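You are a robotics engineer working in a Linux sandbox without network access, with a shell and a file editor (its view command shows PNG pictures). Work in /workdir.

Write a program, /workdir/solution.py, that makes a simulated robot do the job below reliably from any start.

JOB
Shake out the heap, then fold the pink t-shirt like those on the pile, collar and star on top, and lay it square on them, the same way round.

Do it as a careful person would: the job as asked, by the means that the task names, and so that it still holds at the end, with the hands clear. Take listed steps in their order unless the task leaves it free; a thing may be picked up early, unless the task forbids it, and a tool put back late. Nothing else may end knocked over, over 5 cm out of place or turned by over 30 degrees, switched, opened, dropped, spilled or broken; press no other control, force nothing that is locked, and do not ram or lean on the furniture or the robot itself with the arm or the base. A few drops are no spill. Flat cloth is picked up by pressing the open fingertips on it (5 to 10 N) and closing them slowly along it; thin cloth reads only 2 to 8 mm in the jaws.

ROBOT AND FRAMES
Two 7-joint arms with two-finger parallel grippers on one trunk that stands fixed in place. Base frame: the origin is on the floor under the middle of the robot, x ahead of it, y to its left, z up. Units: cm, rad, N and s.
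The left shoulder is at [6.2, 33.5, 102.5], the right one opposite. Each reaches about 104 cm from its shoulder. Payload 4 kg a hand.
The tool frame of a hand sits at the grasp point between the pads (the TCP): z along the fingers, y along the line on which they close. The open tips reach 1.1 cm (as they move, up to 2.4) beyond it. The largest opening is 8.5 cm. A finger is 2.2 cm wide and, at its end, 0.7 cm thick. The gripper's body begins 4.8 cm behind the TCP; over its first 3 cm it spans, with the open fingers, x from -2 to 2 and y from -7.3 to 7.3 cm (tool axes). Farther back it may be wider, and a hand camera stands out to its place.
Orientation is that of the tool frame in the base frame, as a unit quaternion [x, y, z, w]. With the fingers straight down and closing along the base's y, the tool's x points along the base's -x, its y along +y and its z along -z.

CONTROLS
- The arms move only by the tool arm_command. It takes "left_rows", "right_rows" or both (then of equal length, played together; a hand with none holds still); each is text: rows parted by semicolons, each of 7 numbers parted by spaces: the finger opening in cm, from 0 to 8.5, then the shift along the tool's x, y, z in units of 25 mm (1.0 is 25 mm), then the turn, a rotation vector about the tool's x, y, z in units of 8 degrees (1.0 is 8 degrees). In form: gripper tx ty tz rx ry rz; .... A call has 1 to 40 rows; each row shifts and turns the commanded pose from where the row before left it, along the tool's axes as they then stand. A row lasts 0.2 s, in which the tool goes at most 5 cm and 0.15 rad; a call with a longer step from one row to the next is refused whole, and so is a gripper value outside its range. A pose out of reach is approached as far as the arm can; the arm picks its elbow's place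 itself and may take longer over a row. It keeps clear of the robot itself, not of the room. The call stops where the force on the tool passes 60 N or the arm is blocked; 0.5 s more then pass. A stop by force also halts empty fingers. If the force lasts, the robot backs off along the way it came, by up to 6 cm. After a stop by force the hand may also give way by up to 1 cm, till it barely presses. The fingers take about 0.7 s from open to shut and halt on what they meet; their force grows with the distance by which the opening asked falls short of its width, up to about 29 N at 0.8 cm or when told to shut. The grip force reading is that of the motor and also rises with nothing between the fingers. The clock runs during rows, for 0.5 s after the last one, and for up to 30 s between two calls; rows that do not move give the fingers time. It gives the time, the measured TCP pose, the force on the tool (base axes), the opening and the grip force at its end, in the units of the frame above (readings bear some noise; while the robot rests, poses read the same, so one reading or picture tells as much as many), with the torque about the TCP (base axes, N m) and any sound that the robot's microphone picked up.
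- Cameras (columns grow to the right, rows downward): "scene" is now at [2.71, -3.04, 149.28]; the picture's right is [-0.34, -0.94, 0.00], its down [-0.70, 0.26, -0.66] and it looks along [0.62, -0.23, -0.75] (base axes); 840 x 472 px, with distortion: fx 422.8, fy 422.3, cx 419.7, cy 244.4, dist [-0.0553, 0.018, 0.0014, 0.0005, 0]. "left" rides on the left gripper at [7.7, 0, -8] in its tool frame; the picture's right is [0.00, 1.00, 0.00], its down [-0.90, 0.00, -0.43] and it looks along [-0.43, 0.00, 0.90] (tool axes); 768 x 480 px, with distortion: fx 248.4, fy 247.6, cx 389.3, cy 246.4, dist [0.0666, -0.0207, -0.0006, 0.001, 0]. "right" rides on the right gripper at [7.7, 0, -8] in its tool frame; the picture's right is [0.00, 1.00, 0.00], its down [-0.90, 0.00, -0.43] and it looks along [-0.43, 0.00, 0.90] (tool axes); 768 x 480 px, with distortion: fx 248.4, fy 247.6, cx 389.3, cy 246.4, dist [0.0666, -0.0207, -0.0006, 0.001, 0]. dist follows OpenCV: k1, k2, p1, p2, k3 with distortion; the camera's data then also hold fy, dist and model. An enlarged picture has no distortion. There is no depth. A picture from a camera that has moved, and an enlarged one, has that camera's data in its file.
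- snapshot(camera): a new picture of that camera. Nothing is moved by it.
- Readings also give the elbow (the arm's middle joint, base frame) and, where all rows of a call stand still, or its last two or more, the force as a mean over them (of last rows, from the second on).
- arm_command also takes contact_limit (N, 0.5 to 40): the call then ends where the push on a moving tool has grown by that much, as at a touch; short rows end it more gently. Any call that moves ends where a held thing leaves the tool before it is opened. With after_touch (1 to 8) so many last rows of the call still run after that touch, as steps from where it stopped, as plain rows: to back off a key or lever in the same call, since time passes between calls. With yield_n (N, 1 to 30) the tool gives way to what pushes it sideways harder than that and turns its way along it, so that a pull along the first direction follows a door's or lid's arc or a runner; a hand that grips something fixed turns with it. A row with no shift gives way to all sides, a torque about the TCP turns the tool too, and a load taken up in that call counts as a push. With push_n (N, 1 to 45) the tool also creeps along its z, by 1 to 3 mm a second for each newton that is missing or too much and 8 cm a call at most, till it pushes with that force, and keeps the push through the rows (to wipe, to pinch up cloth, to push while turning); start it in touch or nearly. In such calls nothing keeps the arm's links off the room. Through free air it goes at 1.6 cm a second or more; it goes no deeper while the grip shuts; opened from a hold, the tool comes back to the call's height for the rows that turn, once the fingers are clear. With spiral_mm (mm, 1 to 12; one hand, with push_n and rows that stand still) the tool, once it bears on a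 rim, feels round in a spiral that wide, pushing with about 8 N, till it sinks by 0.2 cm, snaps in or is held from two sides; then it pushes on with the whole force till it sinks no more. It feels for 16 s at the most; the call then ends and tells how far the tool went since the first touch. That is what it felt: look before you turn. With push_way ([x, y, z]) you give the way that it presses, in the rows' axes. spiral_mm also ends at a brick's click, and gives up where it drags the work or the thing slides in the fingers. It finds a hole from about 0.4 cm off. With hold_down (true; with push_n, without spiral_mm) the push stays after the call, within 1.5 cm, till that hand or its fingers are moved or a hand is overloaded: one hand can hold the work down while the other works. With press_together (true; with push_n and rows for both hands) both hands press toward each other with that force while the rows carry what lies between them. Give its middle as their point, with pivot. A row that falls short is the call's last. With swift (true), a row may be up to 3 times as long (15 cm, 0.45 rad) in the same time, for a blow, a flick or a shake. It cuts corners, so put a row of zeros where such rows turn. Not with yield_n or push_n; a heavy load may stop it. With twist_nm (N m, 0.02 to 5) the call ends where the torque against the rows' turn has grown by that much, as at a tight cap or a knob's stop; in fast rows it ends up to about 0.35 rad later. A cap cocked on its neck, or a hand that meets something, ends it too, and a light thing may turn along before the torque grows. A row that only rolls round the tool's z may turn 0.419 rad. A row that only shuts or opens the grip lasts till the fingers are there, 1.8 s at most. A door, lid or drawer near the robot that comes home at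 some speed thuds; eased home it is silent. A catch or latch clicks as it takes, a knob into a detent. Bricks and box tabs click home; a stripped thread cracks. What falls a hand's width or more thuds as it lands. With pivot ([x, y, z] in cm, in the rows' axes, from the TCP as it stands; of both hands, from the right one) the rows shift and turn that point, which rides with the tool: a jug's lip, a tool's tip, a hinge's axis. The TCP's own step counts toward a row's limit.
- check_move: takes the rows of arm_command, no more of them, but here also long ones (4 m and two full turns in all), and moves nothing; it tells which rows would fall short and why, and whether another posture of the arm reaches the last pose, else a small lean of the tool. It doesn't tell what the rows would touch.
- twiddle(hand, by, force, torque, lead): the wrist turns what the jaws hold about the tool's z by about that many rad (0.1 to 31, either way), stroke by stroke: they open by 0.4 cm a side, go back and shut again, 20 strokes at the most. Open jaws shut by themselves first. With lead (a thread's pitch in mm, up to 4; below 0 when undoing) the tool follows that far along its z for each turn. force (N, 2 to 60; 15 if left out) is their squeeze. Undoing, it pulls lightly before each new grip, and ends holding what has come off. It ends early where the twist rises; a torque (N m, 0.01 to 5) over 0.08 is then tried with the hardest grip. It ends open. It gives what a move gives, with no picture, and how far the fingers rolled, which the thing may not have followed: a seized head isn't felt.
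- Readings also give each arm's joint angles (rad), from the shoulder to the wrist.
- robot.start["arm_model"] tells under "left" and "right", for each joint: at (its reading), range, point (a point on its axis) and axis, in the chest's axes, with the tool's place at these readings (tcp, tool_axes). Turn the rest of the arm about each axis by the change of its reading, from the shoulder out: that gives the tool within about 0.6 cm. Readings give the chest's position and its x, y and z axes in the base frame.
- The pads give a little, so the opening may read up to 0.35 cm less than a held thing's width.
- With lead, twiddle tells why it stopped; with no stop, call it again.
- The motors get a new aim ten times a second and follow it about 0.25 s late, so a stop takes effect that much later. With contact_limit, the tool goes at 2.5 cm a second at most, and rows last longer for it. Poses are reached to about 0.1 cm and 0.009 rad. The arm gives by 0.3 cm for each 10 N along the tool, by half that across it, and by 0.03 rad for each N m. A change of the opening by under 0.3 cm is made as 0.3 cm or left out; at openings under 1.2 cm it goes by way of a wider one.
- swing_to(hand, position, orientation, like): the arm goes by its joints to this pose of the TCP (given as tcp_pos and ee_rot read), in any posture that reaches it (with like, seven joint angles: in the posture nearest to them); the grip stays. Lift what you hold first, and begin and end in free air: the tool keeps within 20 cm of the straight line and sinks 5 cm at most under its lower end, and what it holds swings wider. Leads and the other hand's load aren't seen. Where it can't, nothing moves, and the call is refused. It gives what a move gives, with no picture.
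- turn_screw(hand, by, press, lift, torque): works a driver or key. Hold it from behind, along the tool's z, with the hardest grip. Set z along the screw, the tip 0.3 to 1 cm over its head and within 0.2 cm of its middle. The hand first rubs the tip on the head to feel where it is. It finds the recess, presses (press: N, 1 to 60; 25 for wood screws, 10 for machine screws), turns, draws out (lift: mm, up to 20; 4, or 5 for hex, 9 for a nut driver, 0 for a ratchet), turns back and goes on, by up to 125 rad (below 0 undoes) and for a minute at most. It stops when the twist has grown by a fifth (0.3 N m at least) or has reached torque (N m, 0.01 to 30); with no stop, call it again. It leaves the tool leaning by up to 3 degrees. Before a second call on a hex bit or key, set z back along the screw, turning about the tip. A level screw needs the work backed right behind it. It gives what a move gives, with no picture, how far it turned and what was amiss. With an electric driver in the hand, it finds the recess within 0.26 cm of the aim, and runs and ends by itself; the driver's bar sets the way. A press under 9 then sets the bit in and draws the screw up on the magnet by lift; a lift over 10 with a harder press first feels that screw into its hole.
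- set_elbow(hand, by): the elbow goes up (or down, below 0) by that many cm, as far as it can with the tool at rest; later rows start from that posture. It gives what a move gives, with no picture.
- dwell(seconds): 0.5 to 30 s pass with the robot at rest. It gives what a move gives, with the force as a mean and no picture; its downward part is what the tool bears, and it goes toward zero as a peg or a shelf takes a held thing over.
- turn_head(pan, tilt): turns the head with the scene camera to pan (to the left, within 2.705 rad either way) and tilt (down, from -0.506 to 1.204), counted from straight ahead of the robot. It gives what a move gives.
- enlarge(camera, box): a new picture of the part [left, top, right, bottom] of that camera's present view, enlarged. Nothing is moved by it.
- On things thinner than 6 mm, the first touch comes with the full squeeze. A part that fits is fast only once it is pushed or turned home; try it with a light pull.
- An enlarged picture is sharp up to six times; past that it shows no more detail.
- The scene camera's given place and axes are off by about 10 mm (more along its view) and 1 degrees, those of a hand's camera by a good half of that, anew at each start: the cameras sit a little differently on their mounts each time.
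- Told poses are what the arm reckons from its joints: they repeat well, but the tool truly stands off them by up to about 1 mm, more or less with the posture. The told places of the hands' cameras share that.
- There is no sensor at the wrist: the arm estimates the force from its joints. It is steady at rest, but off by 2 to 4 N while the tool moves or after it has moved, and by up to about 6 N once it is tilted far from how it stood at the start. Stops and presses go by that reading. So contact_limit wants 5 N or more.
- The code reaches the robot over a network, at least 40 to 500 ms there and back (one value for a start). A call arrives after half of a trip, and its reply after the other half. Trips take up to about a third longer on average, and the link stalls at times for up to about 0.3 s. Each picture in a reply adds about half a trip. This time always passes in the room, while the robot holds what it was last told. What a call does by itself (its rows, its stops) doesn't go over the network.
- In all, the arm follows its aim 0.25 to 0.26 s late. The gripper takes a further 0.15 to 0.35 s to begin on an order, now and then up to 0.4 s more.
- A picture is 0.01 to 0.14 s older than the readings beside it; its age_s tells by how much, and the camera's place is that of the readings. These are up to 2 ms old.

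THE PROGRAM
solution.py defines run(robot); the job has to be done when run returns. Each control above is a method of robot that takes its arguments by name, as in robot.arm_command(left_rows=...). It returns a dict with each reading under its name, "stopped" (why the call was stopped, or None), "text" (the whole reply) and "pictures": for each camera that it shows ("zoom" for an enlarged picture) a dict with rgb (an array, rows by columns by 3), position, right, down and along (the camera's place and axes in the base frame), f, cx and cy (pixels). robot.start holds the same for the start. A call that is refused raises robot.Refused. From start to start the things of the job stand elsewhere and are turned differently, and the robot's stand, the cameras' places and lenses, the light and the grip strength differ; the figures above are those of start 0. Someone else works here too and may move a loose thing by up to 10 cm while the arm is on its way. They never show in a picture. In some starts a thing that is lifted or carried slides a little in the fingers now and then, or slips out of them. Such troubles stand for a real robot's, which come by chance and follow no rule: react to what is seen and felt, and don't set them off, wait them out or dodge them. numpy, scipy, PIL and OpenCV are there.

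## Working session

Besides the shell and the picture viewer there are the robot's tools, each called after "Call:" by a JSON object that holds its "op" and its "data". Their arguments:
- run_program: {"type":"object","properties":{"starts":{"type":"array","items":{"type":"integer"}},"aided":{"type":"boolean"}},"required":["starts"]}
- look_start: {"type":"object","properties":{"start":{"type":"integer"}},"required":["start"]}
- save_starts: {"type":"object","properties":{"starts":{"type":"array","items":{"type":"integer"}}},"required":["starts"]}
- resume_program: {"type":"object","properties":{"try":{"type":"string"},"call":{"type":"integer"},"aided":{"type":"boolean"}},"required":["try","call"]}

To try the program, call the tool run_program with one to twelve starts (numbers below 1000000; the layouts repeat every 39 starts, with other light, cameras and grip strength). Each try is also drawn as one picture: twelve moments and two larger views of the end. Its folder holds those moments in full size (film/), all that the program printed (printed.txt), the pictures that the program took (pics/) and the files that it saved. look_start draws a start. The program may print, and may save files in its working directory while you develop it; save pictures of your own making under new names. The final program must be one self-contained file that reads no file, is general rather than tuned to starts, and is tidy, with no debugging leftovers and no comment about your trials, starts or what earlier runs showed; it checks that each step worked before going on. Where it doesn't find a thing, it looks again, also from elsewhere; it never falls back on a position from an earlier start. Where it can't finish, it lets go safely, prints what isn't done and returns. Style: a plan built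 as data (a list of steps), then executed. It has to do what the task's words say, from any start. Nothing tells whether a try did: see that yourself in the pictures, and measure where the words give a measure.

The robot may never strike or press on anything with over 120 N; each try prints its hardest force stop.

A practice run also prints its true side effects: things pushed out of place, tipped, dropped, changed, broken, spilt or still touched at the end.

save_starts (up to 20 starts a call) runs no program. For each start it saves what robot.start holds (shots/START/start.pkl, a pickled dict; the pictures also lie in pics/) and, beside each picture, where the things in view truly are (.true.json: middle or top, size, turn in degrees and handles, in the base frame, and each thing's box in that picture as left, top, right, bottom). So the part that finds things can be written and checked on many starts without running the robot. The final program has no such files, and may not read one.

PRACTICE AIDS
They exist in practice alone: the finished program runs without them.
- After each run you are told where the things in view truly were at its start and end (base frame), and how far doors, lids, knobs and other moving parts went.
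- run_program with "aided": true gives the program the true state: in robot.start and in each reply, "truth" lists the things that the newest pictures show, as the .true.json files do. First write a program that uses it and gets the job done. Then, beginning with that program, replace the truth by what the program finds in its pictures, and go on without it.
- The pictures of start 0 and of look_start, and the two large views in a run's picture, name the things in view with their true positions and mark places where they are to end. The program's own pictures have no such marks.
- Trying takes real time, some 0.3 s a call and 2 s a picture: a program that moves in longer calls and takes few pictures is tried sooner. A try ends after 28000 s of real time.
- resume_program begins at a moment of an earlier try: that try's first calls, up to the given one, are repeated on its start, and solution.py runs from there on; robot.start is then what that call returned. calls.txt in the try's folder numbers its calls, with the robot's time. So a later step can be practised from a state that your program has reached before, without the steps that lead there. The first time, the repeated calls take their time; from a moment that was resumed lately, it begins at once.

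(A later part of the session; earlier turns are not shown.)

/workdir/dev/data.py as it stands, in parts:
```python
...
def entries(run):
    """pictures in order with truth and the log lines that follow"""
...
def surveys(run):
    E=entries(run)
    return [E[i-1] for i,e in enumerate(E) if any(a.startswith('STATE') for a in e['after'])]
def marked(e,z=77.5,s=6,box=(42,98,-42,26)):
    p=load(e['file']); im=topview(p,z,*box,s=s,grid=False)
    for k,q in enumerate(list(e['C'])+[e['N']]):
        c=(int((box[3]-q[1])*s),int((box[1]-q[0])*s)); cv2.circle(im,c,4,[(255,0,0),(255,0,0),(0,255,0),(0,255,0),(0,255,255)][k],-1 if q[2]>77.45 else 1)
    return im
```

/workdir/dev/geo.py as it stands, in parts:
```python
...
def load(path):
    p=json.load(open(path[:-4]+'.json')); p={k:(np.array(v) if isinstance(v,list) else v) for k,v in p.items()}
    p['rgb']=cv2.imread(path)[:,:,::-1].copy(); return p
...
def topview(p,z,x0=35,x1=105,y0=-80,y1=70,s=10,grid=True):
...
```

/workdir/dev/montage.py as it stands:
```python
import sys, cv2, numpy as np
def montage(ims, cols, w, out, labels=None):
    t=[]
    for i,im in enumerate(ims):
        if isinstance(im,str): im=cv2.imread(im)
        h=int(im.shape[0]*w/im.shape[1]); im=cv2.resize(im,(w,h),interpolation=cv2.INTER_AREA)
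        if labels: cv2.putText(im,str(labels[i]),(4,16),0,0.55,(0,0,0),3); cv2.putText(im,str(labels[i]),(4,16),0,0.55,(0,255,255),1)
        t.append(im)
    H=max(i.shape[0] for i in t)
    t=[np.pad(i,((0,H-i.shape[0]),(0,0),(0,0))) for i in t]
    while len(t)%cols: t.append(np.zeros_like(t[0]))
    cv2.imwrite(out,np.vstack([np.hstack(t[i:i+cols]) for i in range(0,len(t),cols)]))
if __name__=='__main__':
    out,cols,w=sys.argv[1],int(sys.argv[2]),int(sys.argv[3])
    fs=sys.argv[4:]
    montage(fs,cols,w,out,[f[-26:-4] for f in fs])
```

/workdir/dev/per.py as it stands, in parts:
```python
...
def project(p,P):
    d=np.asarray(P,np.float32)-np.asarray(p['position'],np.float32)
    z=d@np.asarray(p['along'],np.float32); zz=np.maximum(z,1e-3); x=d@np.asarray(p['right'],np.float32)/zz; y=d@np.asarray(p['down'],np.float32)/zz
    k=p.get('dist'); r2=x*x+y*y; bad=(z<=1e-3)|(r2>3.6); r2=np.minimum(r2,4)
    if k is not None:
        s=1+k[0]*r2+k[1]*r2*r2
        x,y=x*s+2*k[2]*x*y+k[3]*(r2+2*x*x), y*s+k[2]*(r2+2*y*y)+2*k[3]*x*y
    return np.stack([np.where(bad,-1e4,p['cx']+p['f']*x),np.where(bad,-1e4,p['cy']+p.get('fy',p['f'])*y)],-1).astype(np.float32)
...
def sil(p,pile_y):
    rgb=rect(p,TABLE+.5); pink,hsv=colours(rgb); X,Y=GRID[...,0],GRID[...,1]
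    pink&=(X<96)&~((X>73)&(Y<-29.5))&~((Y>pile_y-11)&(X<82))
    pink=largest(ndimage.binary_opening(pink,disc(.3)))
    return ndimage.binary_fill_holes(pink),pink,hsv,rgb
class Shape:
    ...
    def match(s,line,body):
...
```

View /workdir/start0/pics/000_scene.png

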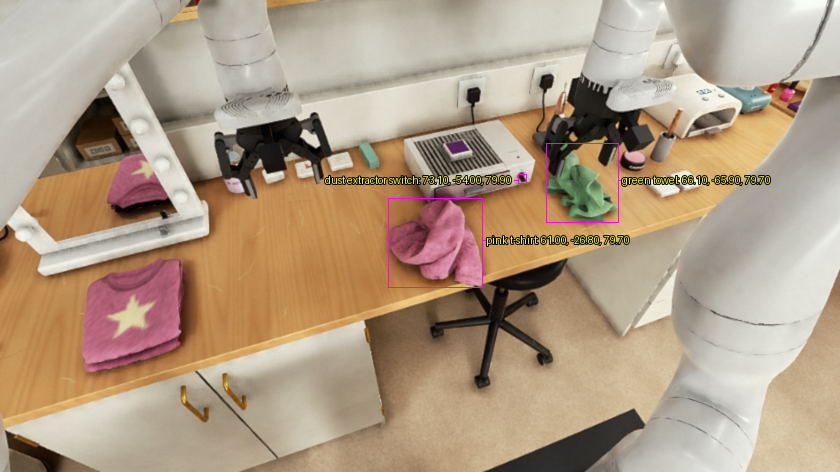

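```bash
cd /workdir/dev; python -c "
import pickle,json,numpy as np,glob
S=pickle.load(open('/workdir/shots/0/start.pkl','rb'))
print(S.keys())
for h in ('left','right'): print(h,S['arm_model'][h]['range'])
T=json.load(open('/workdir/shots/0/pics/000_scene.true.json'))
for t in T['things']: print(t)
print([k for k in T if k!='things'])
"
python -c "
from data import *
from montage import montage
ims=[];lab=[]
for k in range(12):
    for e in surveys(f'/workdir/runs/005_start{k}'):
        ims.append(marked(e,s=5)); lab.append(f'{k}:{e[\"call\"]} {e[\"open\"]}')
print(len(ims))
montage(ims,6,300,'/workdir/view/a.png',lab)
"
```

```text
dict_keys(['stopped', 'text', 'time_s', 'left_tcp_pos', 'left_ee_rot', 'left_contact_force', 'left_ft_torque', 'left_finger_gap', 'left_gripper_force', 'left_joint angles', 'left_elbow', 'right_tcp_pos', 'right_ee_rot', 'right_contact_force', 'right_ft_torque', 'right_finger_gap', 'right_gripper_force', 'right_joint angles', 'right_elbow', 'chest position', 'chest axes', 'head pan, tilt', 'pictures', 'arm_model'])
left [[-3.05433, 3.05433], [-2.19911, 2.19911], [-3.05433, 3.05433], [0.03491, 2.53073], [-3.05433, 3.05433], [-2.04204, 2.04204], [-3.05433, 3.05433]]
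right [[-3.05433, 3.05433], [-2.19911, 2.19911], [-3.05433, 3.05433], [0.03491, 2.53073], [-3.05433, 3.05433], [-2.04204, 2.04204], [-3.05433, 3.05433]]
{'name': 'pink t-shirt', 'centre': [61.0, -26.8, 79.7], 'corners': [[69.1, -35.2, 77.8], [69.8, -18.4, 77.7], [57.6, -17.6, 80.7], [48.2, -31.1, 76.8]], 'top_z': 84.6, 'own_corners': [[60.2, -27.4, 77.1], [66.0, -26.6, 77.1], [70.0, -26.2, 77.2], [51.9, -27.9, 77.1]], 'lies_open': 0.24, 'neck': [70.5, -31.9, 77.3], 'box': [388, 198, 482, 287]}
{'name': 'dust extractor switch', 'centre': [73.1, -54.0, 79.9], 'handles': [[72.6, -54.0, 79.8]], 'moves': 'turns', 'axis': [0.0, 1.0, 0.0], 'pivot': [74.2, -54.0, 80.3], 'now': -18.0, 'shut_open': [-18.0, 18.0], 'box': [518, 174, 526, 183]}
{'name': 'green towel', 'centre': [66.1, -65.9, 79.7], 'corners': [[81.7, -70.0, 80.5], [81.4, -66.7, 80.5], [56.5, -62.0, 80.6], [57.1, -71.8, 77.8]], 'top_z': 84.7, 'own_corners': [[68.4, -59.2, 77.3], [55.0, -66.3, 77.3], [56.1, -64.7, 81.3], [81.4, -66.7, 80.5]], 'lies_open': 0.23, 'box': [546, 143, 618, 222]}
['time_s']
36
```

View /workdir/view/a.png

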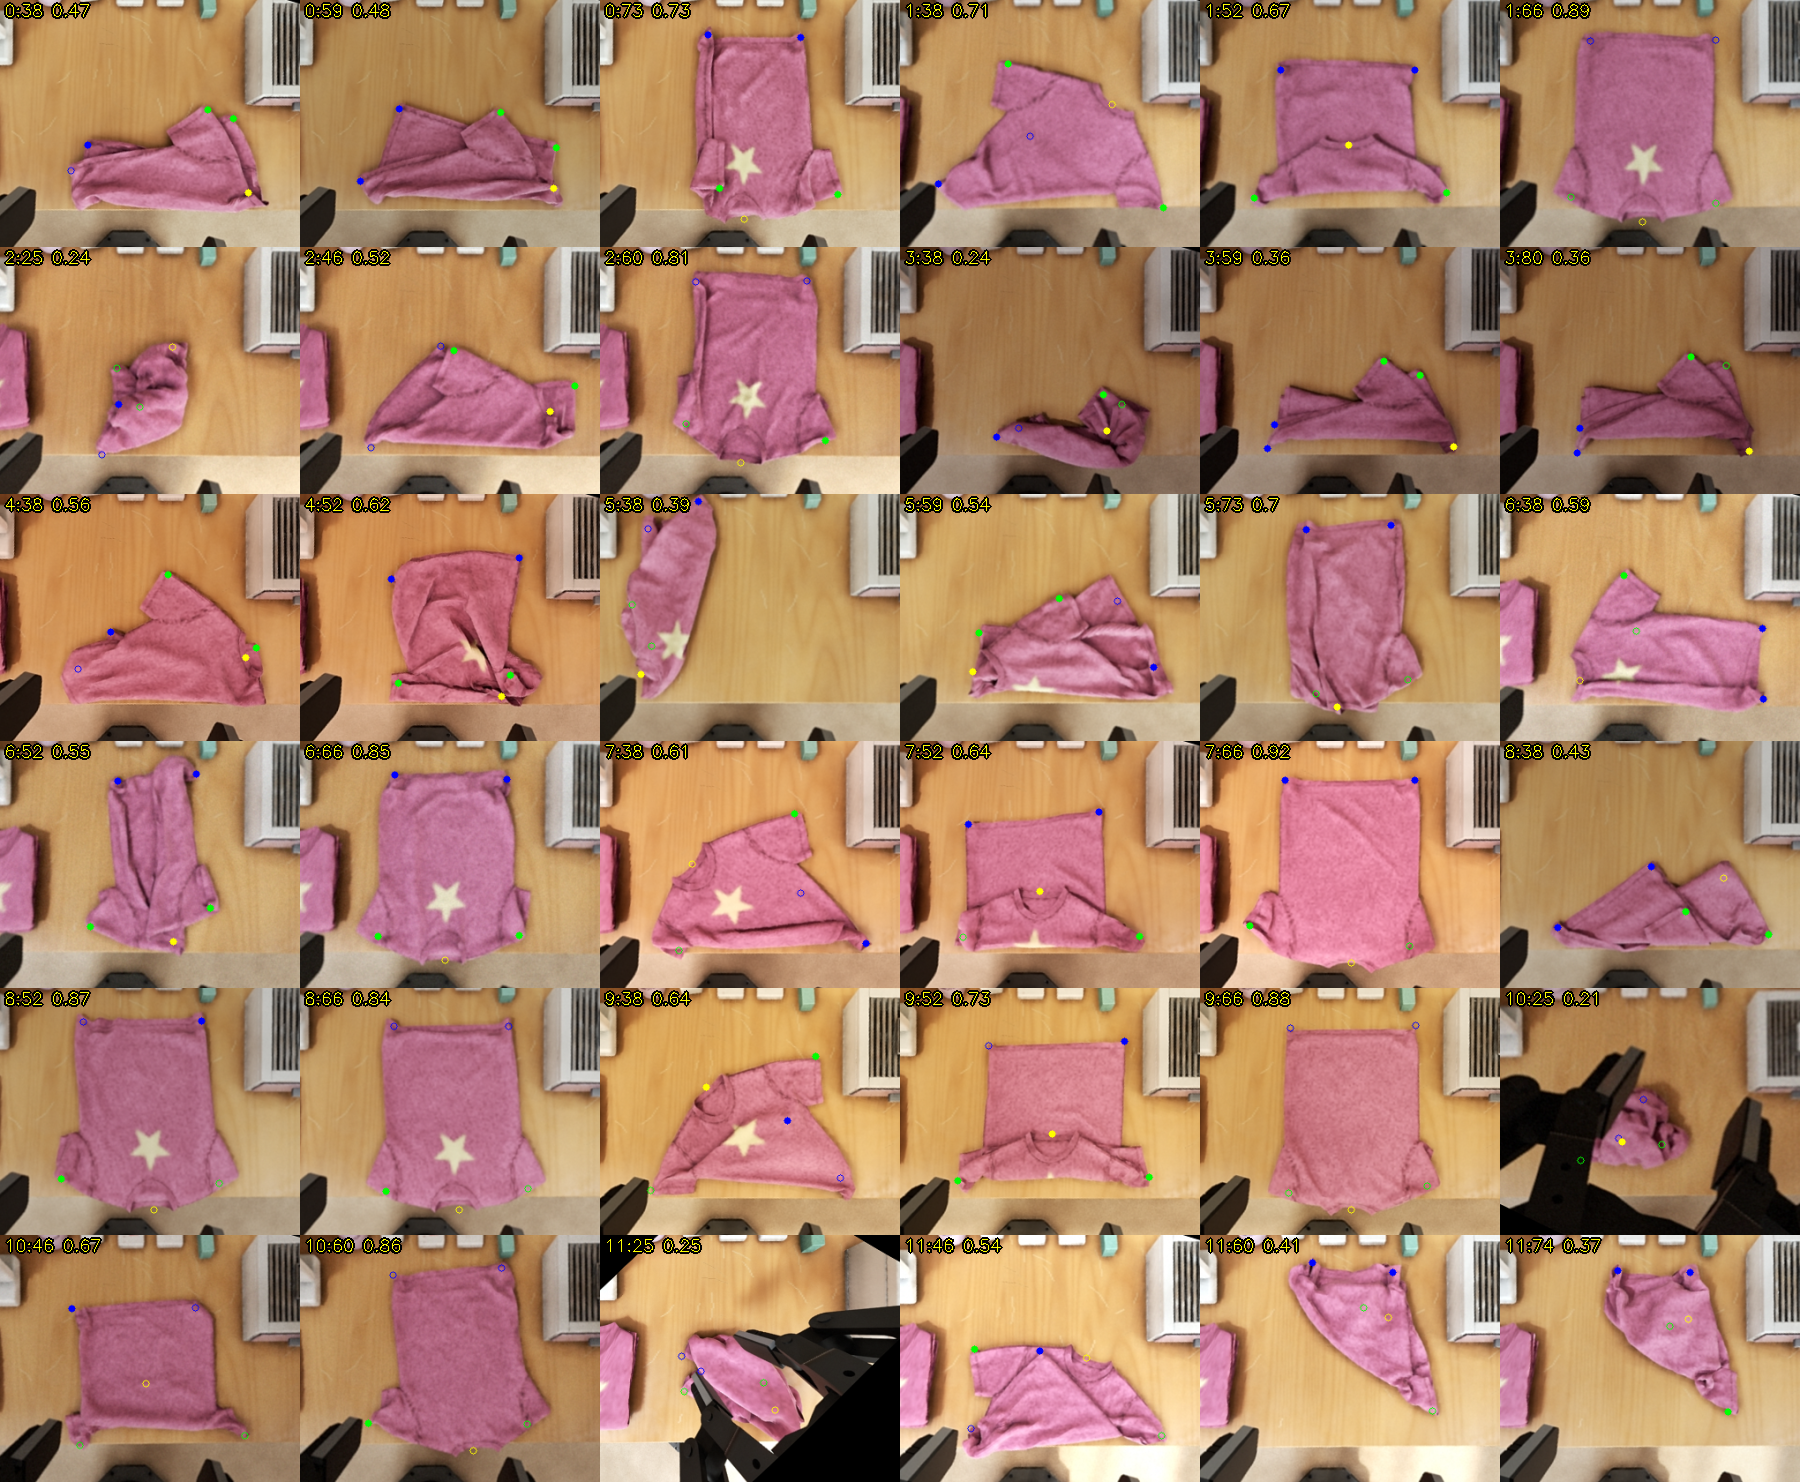

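```bash
cd /workdir/dev; cat > cal.py <<'E'
import numpy as np, cv2, time, itertools
from scipy import optimize
from scipy.spatial.transform import Rotation as Rot
from data import *
def rays(p,uv):
    K=np.array([[p['f'],0,p['cx']],[0,p.get('fy',p['f']),p['cy']],[0,0,1]])
    xy=cv2.undistortPointsIter(np.float64(uv).reshape(-1,1,2),K,np.array(p['dist'],float),None,None,(3,20,1e-6))[:,0]
    d=np.c_[xy,np.ones(len(xy))]; return d/np.linalg.norm(d,axis=1,keepdims=True)
def axes(p): return np.array([p['right'],p['down'],p['along']],float).T
def fixed(p,v):
    A=axes(p); B=A@Rot.from_rotvec(v[3:]/100).as_matrix()
    return dict(p,position=np.array(p['position'])+A@v[:3],right=B[:,0],down=B[:,1],along=B[:,2])
# features on the rectified table plane
X0,Y1,SC=100,70,8.
def feats(p,z=77.):
    X,Y=np.meshgrid(X0-np.arange(int(52*SC))/SC,Y1-np.arange(int(140*SC))/SC,indexing='ij')
    uv=project(p,np.dstack([X,Y,np.full_like(X,z)])).astype(np.float32)
    g=cv2.remap(cv2.cvtColor(p['rgb'],cv2.COLOR_RGB2GRAY),uv[...,0],uv[...,1],cv2.INTER_CUBIC)
    ok=(uv[...,0]>5)&(uv[...,0]<763)&(uv[...,1]>5)&(uv[...,1]<475)
    k,d=cv2.SIFT_create(1500,contrastThreshold=.015).detectAndCompute(g,cv2.erode(ok.astype(np.uint8),np.ones((9,9))))
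    pt=np.array([q.pt for q in k]); P=np.c_[X0-pt[:,1]/SC,Y1-pt[:,0]/SC,np.full(len(pt),z)]
    return rays(p,project(p,P)),d,P
def feats_raw(p):
    k,d=cv2.SIFT_create(1500,contrastThreshold=.02).detectAndCompute(cv2.cvtColor(p['rgb'],cv2.COLOR_RGB2GRAY),None)
    return rays(p,np.array([q.pt for q in k])),d,None
def calibrate(pics,F=feats):
    f=[F(p) for p in pics]; M=[]
    for i,j in itertools.combinations(range(len(pics)),2):
        m=[(a.queryIdx,a.trainIdx) for a,b in cv2.BFMatcher().knnMatch(f[i][1],f[j][1],k=2) if a.distance<.78*b.distance]
        if m: m=np.array(m); M.append((i,j,f[i][0][m[:,0]],f[j][0][m[:,1]]))
    def miss(v,keep=None):
        C=[fixed(p,v) for p in pics]; out=[];Z=[]
        for i,j,a,b in M:
            a=a@axes(C[i]).T; b=b@axes(C[j]).T; n=np.cross(a,b); nn=np.linalg.norm(n,axis=1)+1e-6; t=C[j]['position']-C[i]['position']
            s=np.einsum('ij,ij->i',np.cross(t,b),n)/nn**2; u=np.einsum('ij,ij->i',np.cross(t,a),n)/nn**2
            out.append((n@t)/nn/np.maximum(np.hypot(s,u),30)*250); Z.append(C[i]['position'][2]+s*a[:,2])
        return np.concatenate(out),np.concatenate(Z)
    e,z=miss(np.zeros(6)); keep=(abs(e)<12)&(z>65)&(z<100)
    v=np.zeros(6)
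    for sc in (4,1.5,.6):
        def res(v):
            e=miss(v)[0][keep]/sc
            return np.r_[np.sign(e)*np.sqrt(np.log1p(e*e)),v[:3]/.5,v[3:]/1.0]
        r=optimize.least_squares(res,v); v=r.x
    e,z=miss(v); good=keep&(abs(e)<1)
    return v,good.sum(),keep.sum(),np.sqrt(np.diag(np.linalg.inv(r.jac.T@r.jac))),z[good]
if __name__=='__main__':
    from montage import montage
    ims=[]
    for k in range(12):
        run=f'/workdir/runs/005_start{k}'; S=surveys(run)
        pics=[load(run+f'/pics/{n}_left.png') for n in ('000','003','007')]+[load(S[-1]['file'])]
        for F in (feats,feats_raw):
            t=time.time(); v,g,n,sd,z=calibrate(pics,F)
            print(k,F.__name__,v.round(2),g,n,sd.round(2),'z',np.percentile(z,[10,30,50]).round(1),round(time.time()-t,1))
E
python cal.py
```

```text
0 feats [ 0.18  0.14  0.44 -0.23  0.01  0.13] 269 293 [0.06 0.07 0.18 0.16 0.09 0.13] z [77.3 78.6 80.7] 0.6
0 feats_raw [ 0.04  0.04  0.45 -0.32  0.15  0.1 ] 112 134 [0.08 0.11 0.23 0.2  0.13 0.17] z [77.3 79.7 80.6] 0.3
1 feats [ 0.51  0.13  0.14 -0.58  0.06  0.82] 265 290 [0.07 0.09 0.21 0.2  0.09 0.14] z [77.1 78.8 80.2] 0.4
1 feats_raw [ 0.39  0.06  0.4  -0.45  0.15  0.69] 110 141 [0.1  0.12 0.26 0.17 0.14 0.18] z [76.7 78.3 79.5] 0.3
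2 feats [ 0.17 -0.05 -0.26 -0.93  0.33 -0.45] 150 180 [0.12 0.18 0.38 0.26 0.16 0.3 ] z [77.3 77.9 80.2] 0.5
2 feats_raw [ 0.1  -0.19 -0.14 -1.06  0.34 -0.49] 72 94 [0.15 0.2  0.41 0.26 0.21 0.32] z [77.3 79.8 80.4] 0.4
3 feats [ 0.56  0.14 -0.23 -0.41 -0.85 -0.18] 165 186 [0.1  0.14 0.27 0.2  0.12 0.22] z [76.4 77.2 79.7] 0.4
3 feats_raw [ 0.48  0.02 -0.17 -0.59 -0.8  -0.13] 110 133 [0.11 0.17 0.31 0.2  0.14 0.26] z [76.6 78.  79.8] 0.3
4 feats [-0.07  0.61  0.56  0.56 -0.14 -0.17] 269 308 [0.07 0.08 0.18 0.17 0.1  0.13] z [77.3 79.9 80.7] 0.5
4 feats_raw [-0.1   0.5   0.59  0.43 -0.18 -0.06] 132 163 [0.09 0.11 0.25 0.19 0.15 0.16] z [77.8 80.2 80.7] 0.3
5 feats [ 0.33  0.32  0.58 -0.97 -1.54  0.41] 222 241 [0.07 0.08 0.26 0.22 0.08 0.16] z [77.5 80.  81. ] 0.5
5 feats_raw [ 0.2   0.19  0.86 -0.92 -1.46  0.25] 118 134 [0.08 0.11 0.28 0.19 0.12 0.16] z [77.4 79.2 80.4] 0.3
6 feats [ 0.66 -0.12  0.17 -0.26  0.13 -0.23] 120 151 [0.12 0.19 0.37 0.28 0.15 0.29] z [77.7 80.4 81. ] 0.4
6 feats_raw [ 0.44 -0.28  0.26 -0.46  0.41 -0.13] 90 111 [0.12 0.18 0.36 0.22 0.16 0.29] z [77.3 79.6 80.8] 0.3
7 feats [-0.21 -0.22  0.8  -0.05  0.34  0.05] 360 410 [0.05 0.06 0.16 0.17 0.08 0.13] z [77.3 79.  80.6] 0.4
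7 feats_raw [-0.27 -0.17  0.75  0.09  0.35  0.03] 173 207 [0.07 0.09 0.19 0.19 0.13 0.14] z [77.4 80.  80.7] 0.3
8 feats [ 0.35  0.01  0.89 -0.76  0.84 -0.09] 249 269 [0.07 0.09 0.19 0.22 0.1  0.14] z [77.2 79.9 80.6] 0.4
8 feats_raw [ 0.37  0.01  0.54 -1.03  0.76  0.23] 121 143 [0.09 0.11 0.24 0.23 0.14 0.18] z [78.1 80.4 81.2] 0.3
9 feats [-0.2  -0.2  -0.45 -0.06  0.56 -0.35] 305 341 [0.05 0.07 0.13 0.18 0.08 0.11] z [76.6 77.8 80. ] 0.4
9 feats_raw [-0.2  -0.24 -0.59 -0.21  0.5  -0.18] 115 157 [0.08 0.13 0.21 0.26 0.12 0.16] z [77.1 79.4 80.2] 0.3
10 feats [-0.37  0.13 -1.05  0.12 -0.3   0.86] 204 242 [0.08 0.09 0.23 0.24 0.12 0.17] z [76.1 78.  79.3] 0.4
10 feats_raw [-0.41 -0.04 -0.83 -0.11 -0.25  0.8 ] 92 136 [0.1  0.15 0.26 0.27 0.16 0.19] z [75.7 76.8 78.2] 0.3
11 feats [-0.77  0.07  0.24  0.43  0.19  0.63] 426 465 [0.05 0.07 0.1  0.15 0.08 0.08] z [77.  78.  80.3] 0.4
11 feats_raw [-0.83  0.    0.18  0.33  0.23  0.66] 182 200 [0.08 0.1  0.16 0.21 0.13 0.13] z [77.3 80.1 80.5] 0.4
```

```bash
cd /workdir/dev; cat > cal2.py <<'E'
from cal import *
from montage import montage
A=[];B=[]
for k in range(12):
    run=f'/workdir/runs/005_start{k}'; S=surveys(run)
    pics=[load(run+f'/pics/{n}_left.png') for n in ('000','003','007')]+[load(S[-1]['file'])]
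    v=calibrate(pics)[0]
    e=S[-1]; p=load(e['file'])
    for L,q in ((A,p),(B,fixed(p,v))):
        L.append(topview(q,77,42,104,-46,34,s=8,grid=False).astype(float))
    if e['open']>.8:
        import per
        for q in (p,fixed(p,v)):
            m=per.sil(q,32)[0]; sh=per.Shape(m); f,put=sh.match(*per.HEM); c=put([(44.5,-15.3),(44.5,15.3)])
            c=c[np.argsort(c[:,1])]; t=e['C'][:2,:2]; t=t[np.argsort(t[:,1])]
            print(k,round(f,2),(c-t).round(1).tolist(),end='  ')
        print()
cv2.imwrite('/workdir/view/a.png',np.hstack([np.mean(A,0),np.mean(B,0)]).astype(np.uint8))
E
python cal2.py
```

```text
1 0.28 [[1.1, 0.4], [2.0, 2.5]]  1 0.25 [[-0.2, -0.3], [1.6, 1.8]]  
2 0.87 [[0.9, -3.7], [2.6, 1.7]]  2 0.89 [[0.6, -3.6], [2.1, 1.7]]  
6 0.48 [[1.8, -1.4], [0.2, 3.9]]  6 0.5 [[1.6, -1.7], [-0.4, 3.6]]  
7 0.3 [[0.0, -0.7], [0.0, 0.5]]  7 0.2 [[-0.1, -0.4], [-0.6, 0.8]]  
8 0.27 [[0.7, -1.7], [-0.1, 2.8]]  8 0.42 [[-0.5, -2.0], [-1.4, 2.5]]  
9 0.26 [[-1.0, -0.7], [-0.6, 1.4]]  9 0.22 [[-0.4, -0.6], [-0.4, 1.5]]  
10 0.83 [[1.7, -3.5], [-0.6, 2.1]]  10 0.65 [[2.2, -3.4], [0.3, 2.4]]  
```

View /workdir/view/a.png

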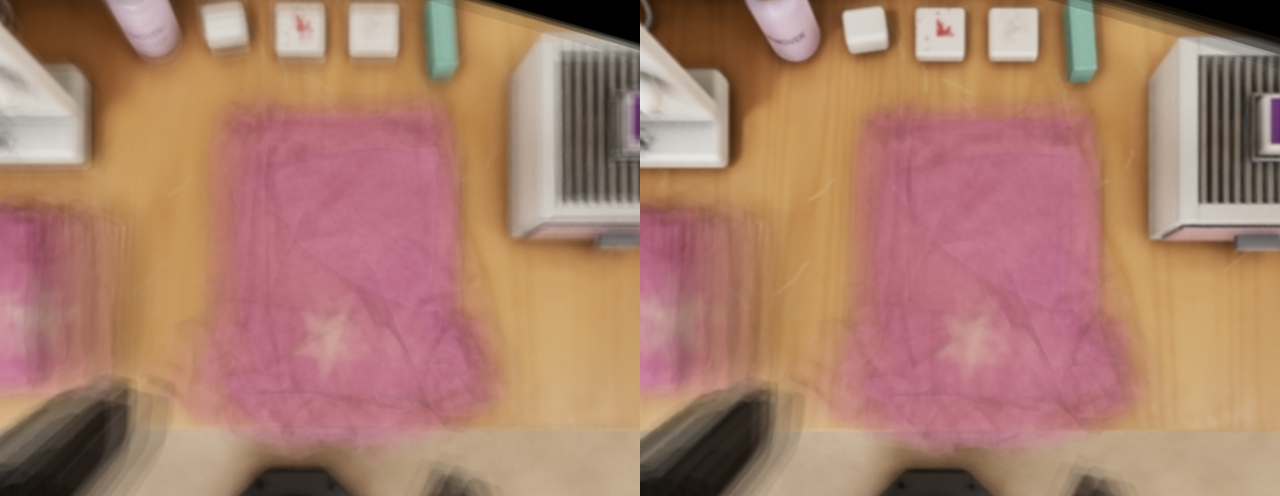

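```bash
cd /workdir; grep -h -B1 -A2 SHORT runs/005_start11/log.txt | grep -v "  T " | cut -c1-330 | head -30; echo; grep -h SHORT runs/005_start[0-9]/log.txt | cut -c1-140 | head -20; grep -h "left the tool" runs/005_start*/log.txt | cut -c1-400; head -20 runs/005_start0/calls.txt | cut -c1-200
```

```text
#18 t=31.1 real=57  l:[73.0, 4.49, 86.54] g5.04 F[0.2, 1.6, -0.7]
   SHORT left 7.2 [73.1  4.6 79.3] [0.714, 1.258, 1.122, 0.506, -0.81, 1.503, -1.026] 
#19 t=32.4 real=24  l:[73.0, 4.5, 86.33] g4.63 F[0.6, 1.1, -0.2]
   SHORT left 6.5 [73.   4.5 79.8] [0.716, 1.26, 1.122, 0.511, -0.81, 1.499, -1.025] 
#21 t=34.9 real=28  r:[63.33, -8.87, 91.7] g4.55 F[-0.5, -0.6, 0.0]
   SHORT right 1.3 [63.3 -8.9 93. ] [0.302, 0.792, -0.202, 1.105, 0.159, 1.169, -0.058] 
#22 t=36.3 real=4  l:[72.97, 4.53, 89.37] g0.0 F[0.0, 1.2, 0.2] r:[63.33, -8.87, 91.68] g4.55 F[-0.7, -0.8, -0.1]
   SHORT left 43.0 [ 63.2  -7.6 129.5] [0.696, 1.23, 1.119, 0.454, -0.794, 1.555, -1.04] 
   SHORT right 46.1 [ 50. -48. 112.] [0.302, 0.792, -0.202, 1.105, 0.159, 1.169, -0.058] 
hang 55.60000000000079
#24 t=41.2 real=6  l:[72.76, 4.59, 96.13] g4.55 F[-0.6, -0.1, -1.7] r:[52.02, -40.02, 112.06] g4.55 F[-1.7, 0.2, -0.1]
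   SHORT left 27.5 [ 57.  -4. 117.] [0.534, 1.223, 1.14, 0.035, -0.867, 1.81, -1.19] 
--
#52 t=101.9 real=47  l:[63.62, 1.75, 120.57] g0.65 F[-0.5, -0.9, 1.8] r:[63.96, -18.14, 121.02] g0.36 F[-2.0, 0.2, -0.2]
   SHORT left 1.1 [ 63.8   2.1 121.6] [0.993, 0.609, 1.07, 0.827, -0.576, 1.412, 0.037] 
#54 t=103.6 real=28 stopped in row 3 (left hand): the force on the tool changed by as much as was asked; the commanded pose now lies on the row's line, as far along as the tool got l:[63.62, 2.46, 120.7] g0.65 F[0.0, -3.0, 1.0] r:[63.99, -18.81, 121.04] g0.36 F[-2.6, 2.3, 1.2]
--
#66 t=130.0 real=43  l:[63.78, 0.61, 121.36] g0.6 F[-1.0, -2.5, 0.4] r:[64.03, -16.7, 120.76] g0.57 F[-3.5, 2.1, 0.2]
   SHORT right 0.9 [ 63.8 -16.6 121.6] [0.164, 0.36, -0.192, 1.03, 0.106, 1.253, -0.082] 
#68 t=131.7 real=26 stopped in row 3 (right hand): the force on the tool changed by as much as was asked; the commanded pose now lies on the row's line, as far along as the tool got l:[63.75, 1.19, 121.28] g0.68 F[0.5, -4.8, 1.8] r:[63.98, -17.16, 120.87] g0.57 F[-3.2, 3.6, -0.4]

   SHORT left 9.2 [ 63.2  -7.6 129.5] [0.888, 0.531, 0.45, 0.883, -0.157, 1.105, -0.112] 
   SHORT right 1.0 [ 53.8 -24.2  79.9] [0.091, 0.665, -0.12, 1.787, 0.126, 0.593, -0.023] 
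   SHORT right 1.1 [ 52. -40. 112.] [-0.421, 0.176, -0.169, 1.517, -0.168, 1.19, 0.644] 
   SHORT left 0.8 [ 63.2  -7.6 129.5] [0.543, 0.513, -0.401, 0.717, 0.501, 1.213, -0.38] 
   SHORT left 1.5 [ 64.    7.  117.6] [0.62, 0.511, 0.318, 0.876, -0.133, 1.344, -0.099] 
   SHORT right 1.7 [ 64.  -23.  117.6] [0.447, 0.384, 0.48, 1.1, -0.3, 1.292, 0.278] 
   SHORT left 0.9 [ 64.    8.3 112.6] [0.845, 0.531, 0.761, 1.087, -0.396, 1.222, 0.086] 
   SHORT right 1.3 [ 64.  -30.3 112.6] [-0.358, 0.422, -0.611, 1.239, 0.223, 1.134, 0.031] 
   SHORT left 0.8 [ 63.2  -7.6 129.5] [0.866, 0.504, 0.419, 0.709, -0.106, 1.189, -0.14] 
   SHORT left 1.2 [ 66.7 -30.8  79.8] [0.775, 1.312, -0.021, 0.536, -0.155, 0.682, 0.288] 
   SHORT left 35.3 [ 63.8  -0.8 121.6] [0.778, 1.009, 0.058, 0.635, -0.105, 0.911, 0.103] 
   SHORT right 34.2 [ 63.8 -15.2 121.6] [-0.38, 0.564, -0.642, 1.609, 0.347, 1.063, 1.164] 
   SHORT left 1.1 [86.7 -1.8 79.9] [0.503, 1.326, 0.236, 0.497, -0.091, 0.721, -0.25] 
   SHORT left 0.9 [ 63.8  -0.6 121.6] [0.686, 0.569, 0.232, 0.686, 0.003, 1.401, -0.264] 
   SHORT left 0.9 [ 63.8   2.1 121.6] [0.628, 0.538, 0.201, 0.73, 0.003, 1.389, -0.225] 
   SHORT left 0.9 [52.9  8.5 79. ] [0.71, 0.813, 0.393, 1.545, -0.391, 0.836, -1.035] 
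   SHORT left 1.1 [ 64.    9.  117.6] [0.351, 0.489, -0.168, 0.925, 0.185, 1.328, -0.223] 
   SHORT left 0.9 [ 63.8   2.1 121.6] [0.665, 0.531, 0.26, 0.756, -0.026, 1.374, -0.22] 
   SHORT left 0.9 [ 63.8   2.1 121.6] [0.667, 0.522, 0.239, 0.771, 0.0, 1.361, -0.23] 
#22 t=46.7 real=122 stopped in row 15 (left hand): the held thing left the tool; the commanded pose is now the measured one l:[62.49, -6.12, 134.27] g0.0 F[-4.2, 2.2, 6.2] r:[50.02, -47.92, 112.18] g4.49 F[-0.7, 0.0, 0.1]
#22 t=56.0 real=130 stopped in row 13 (left hand): the held thing left the tool; the commanded pose is now the measured one l:[63.52, -7.87, 120.26] g0.0 F[0.8, -1.4, 1.0] r:[49.88, -47.97, 111.93] g4.49 F[0.4, 0.5, -0.2]
#30 t=55.9 real=50 stopped in row 7 (right hand): the held thing left the tool; the commanded pose is now the measured one l:[63.97, 7.41, 112.52] g0.29 F[-1.0, 0.0, 0.9] r:[64.31, -29.12, 112.18] g0.0 F[0.4, -2.0, -1.4]
1 1.3 s turn_head
2 3.2 s arm_command
3 3.3 s snapshot
4 3.5 s snapshot
5 5.6 s arm_command
6 5.7 s snapshot
7 5.9 s snapshot
8 6.0 s snapshot
9 7.4 s arm_command
10 9.1 s arm_command
11 22.5 s arm_command
12 22.6 s snapshot
13 27.6 s arm_command
14 27.7 s snapshot
15 31.6 s arm_command
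16 31.7 s snapshot
17 31.9 s snapshot
18 34.4 s arm_command
19 42.8 s arm_command
20 43.0 s snapshot
```

```bash
cd /workdir/dev; python -c "
from data import *
from montage import montage
ims=[];lab=[]
for k in range(12):
    E=entries(f'/workdir/runs/005_start{k}')
    for i,e in enumerate(E):
        if e['cam']=='scene' and any(a.startswith('hang') for a in e['after']) and any(a.startswith('span') for a in E[i-1]['after']):
            im=cv2.imread(e['file'])[60:400,270:590]; ims.append(im); lab.append(f'{k}:{e[\"call\"]} '+[a for a in E[i-1]['after'] if a.startswith('span')][0][5:9]+' '+[a for a in e['after'] if a.startswith('hang')][0][5:9])
print(len(ims))
montage(ims,8,220,'/workdir/view/a.png',lab)
"
```

```text
44
```

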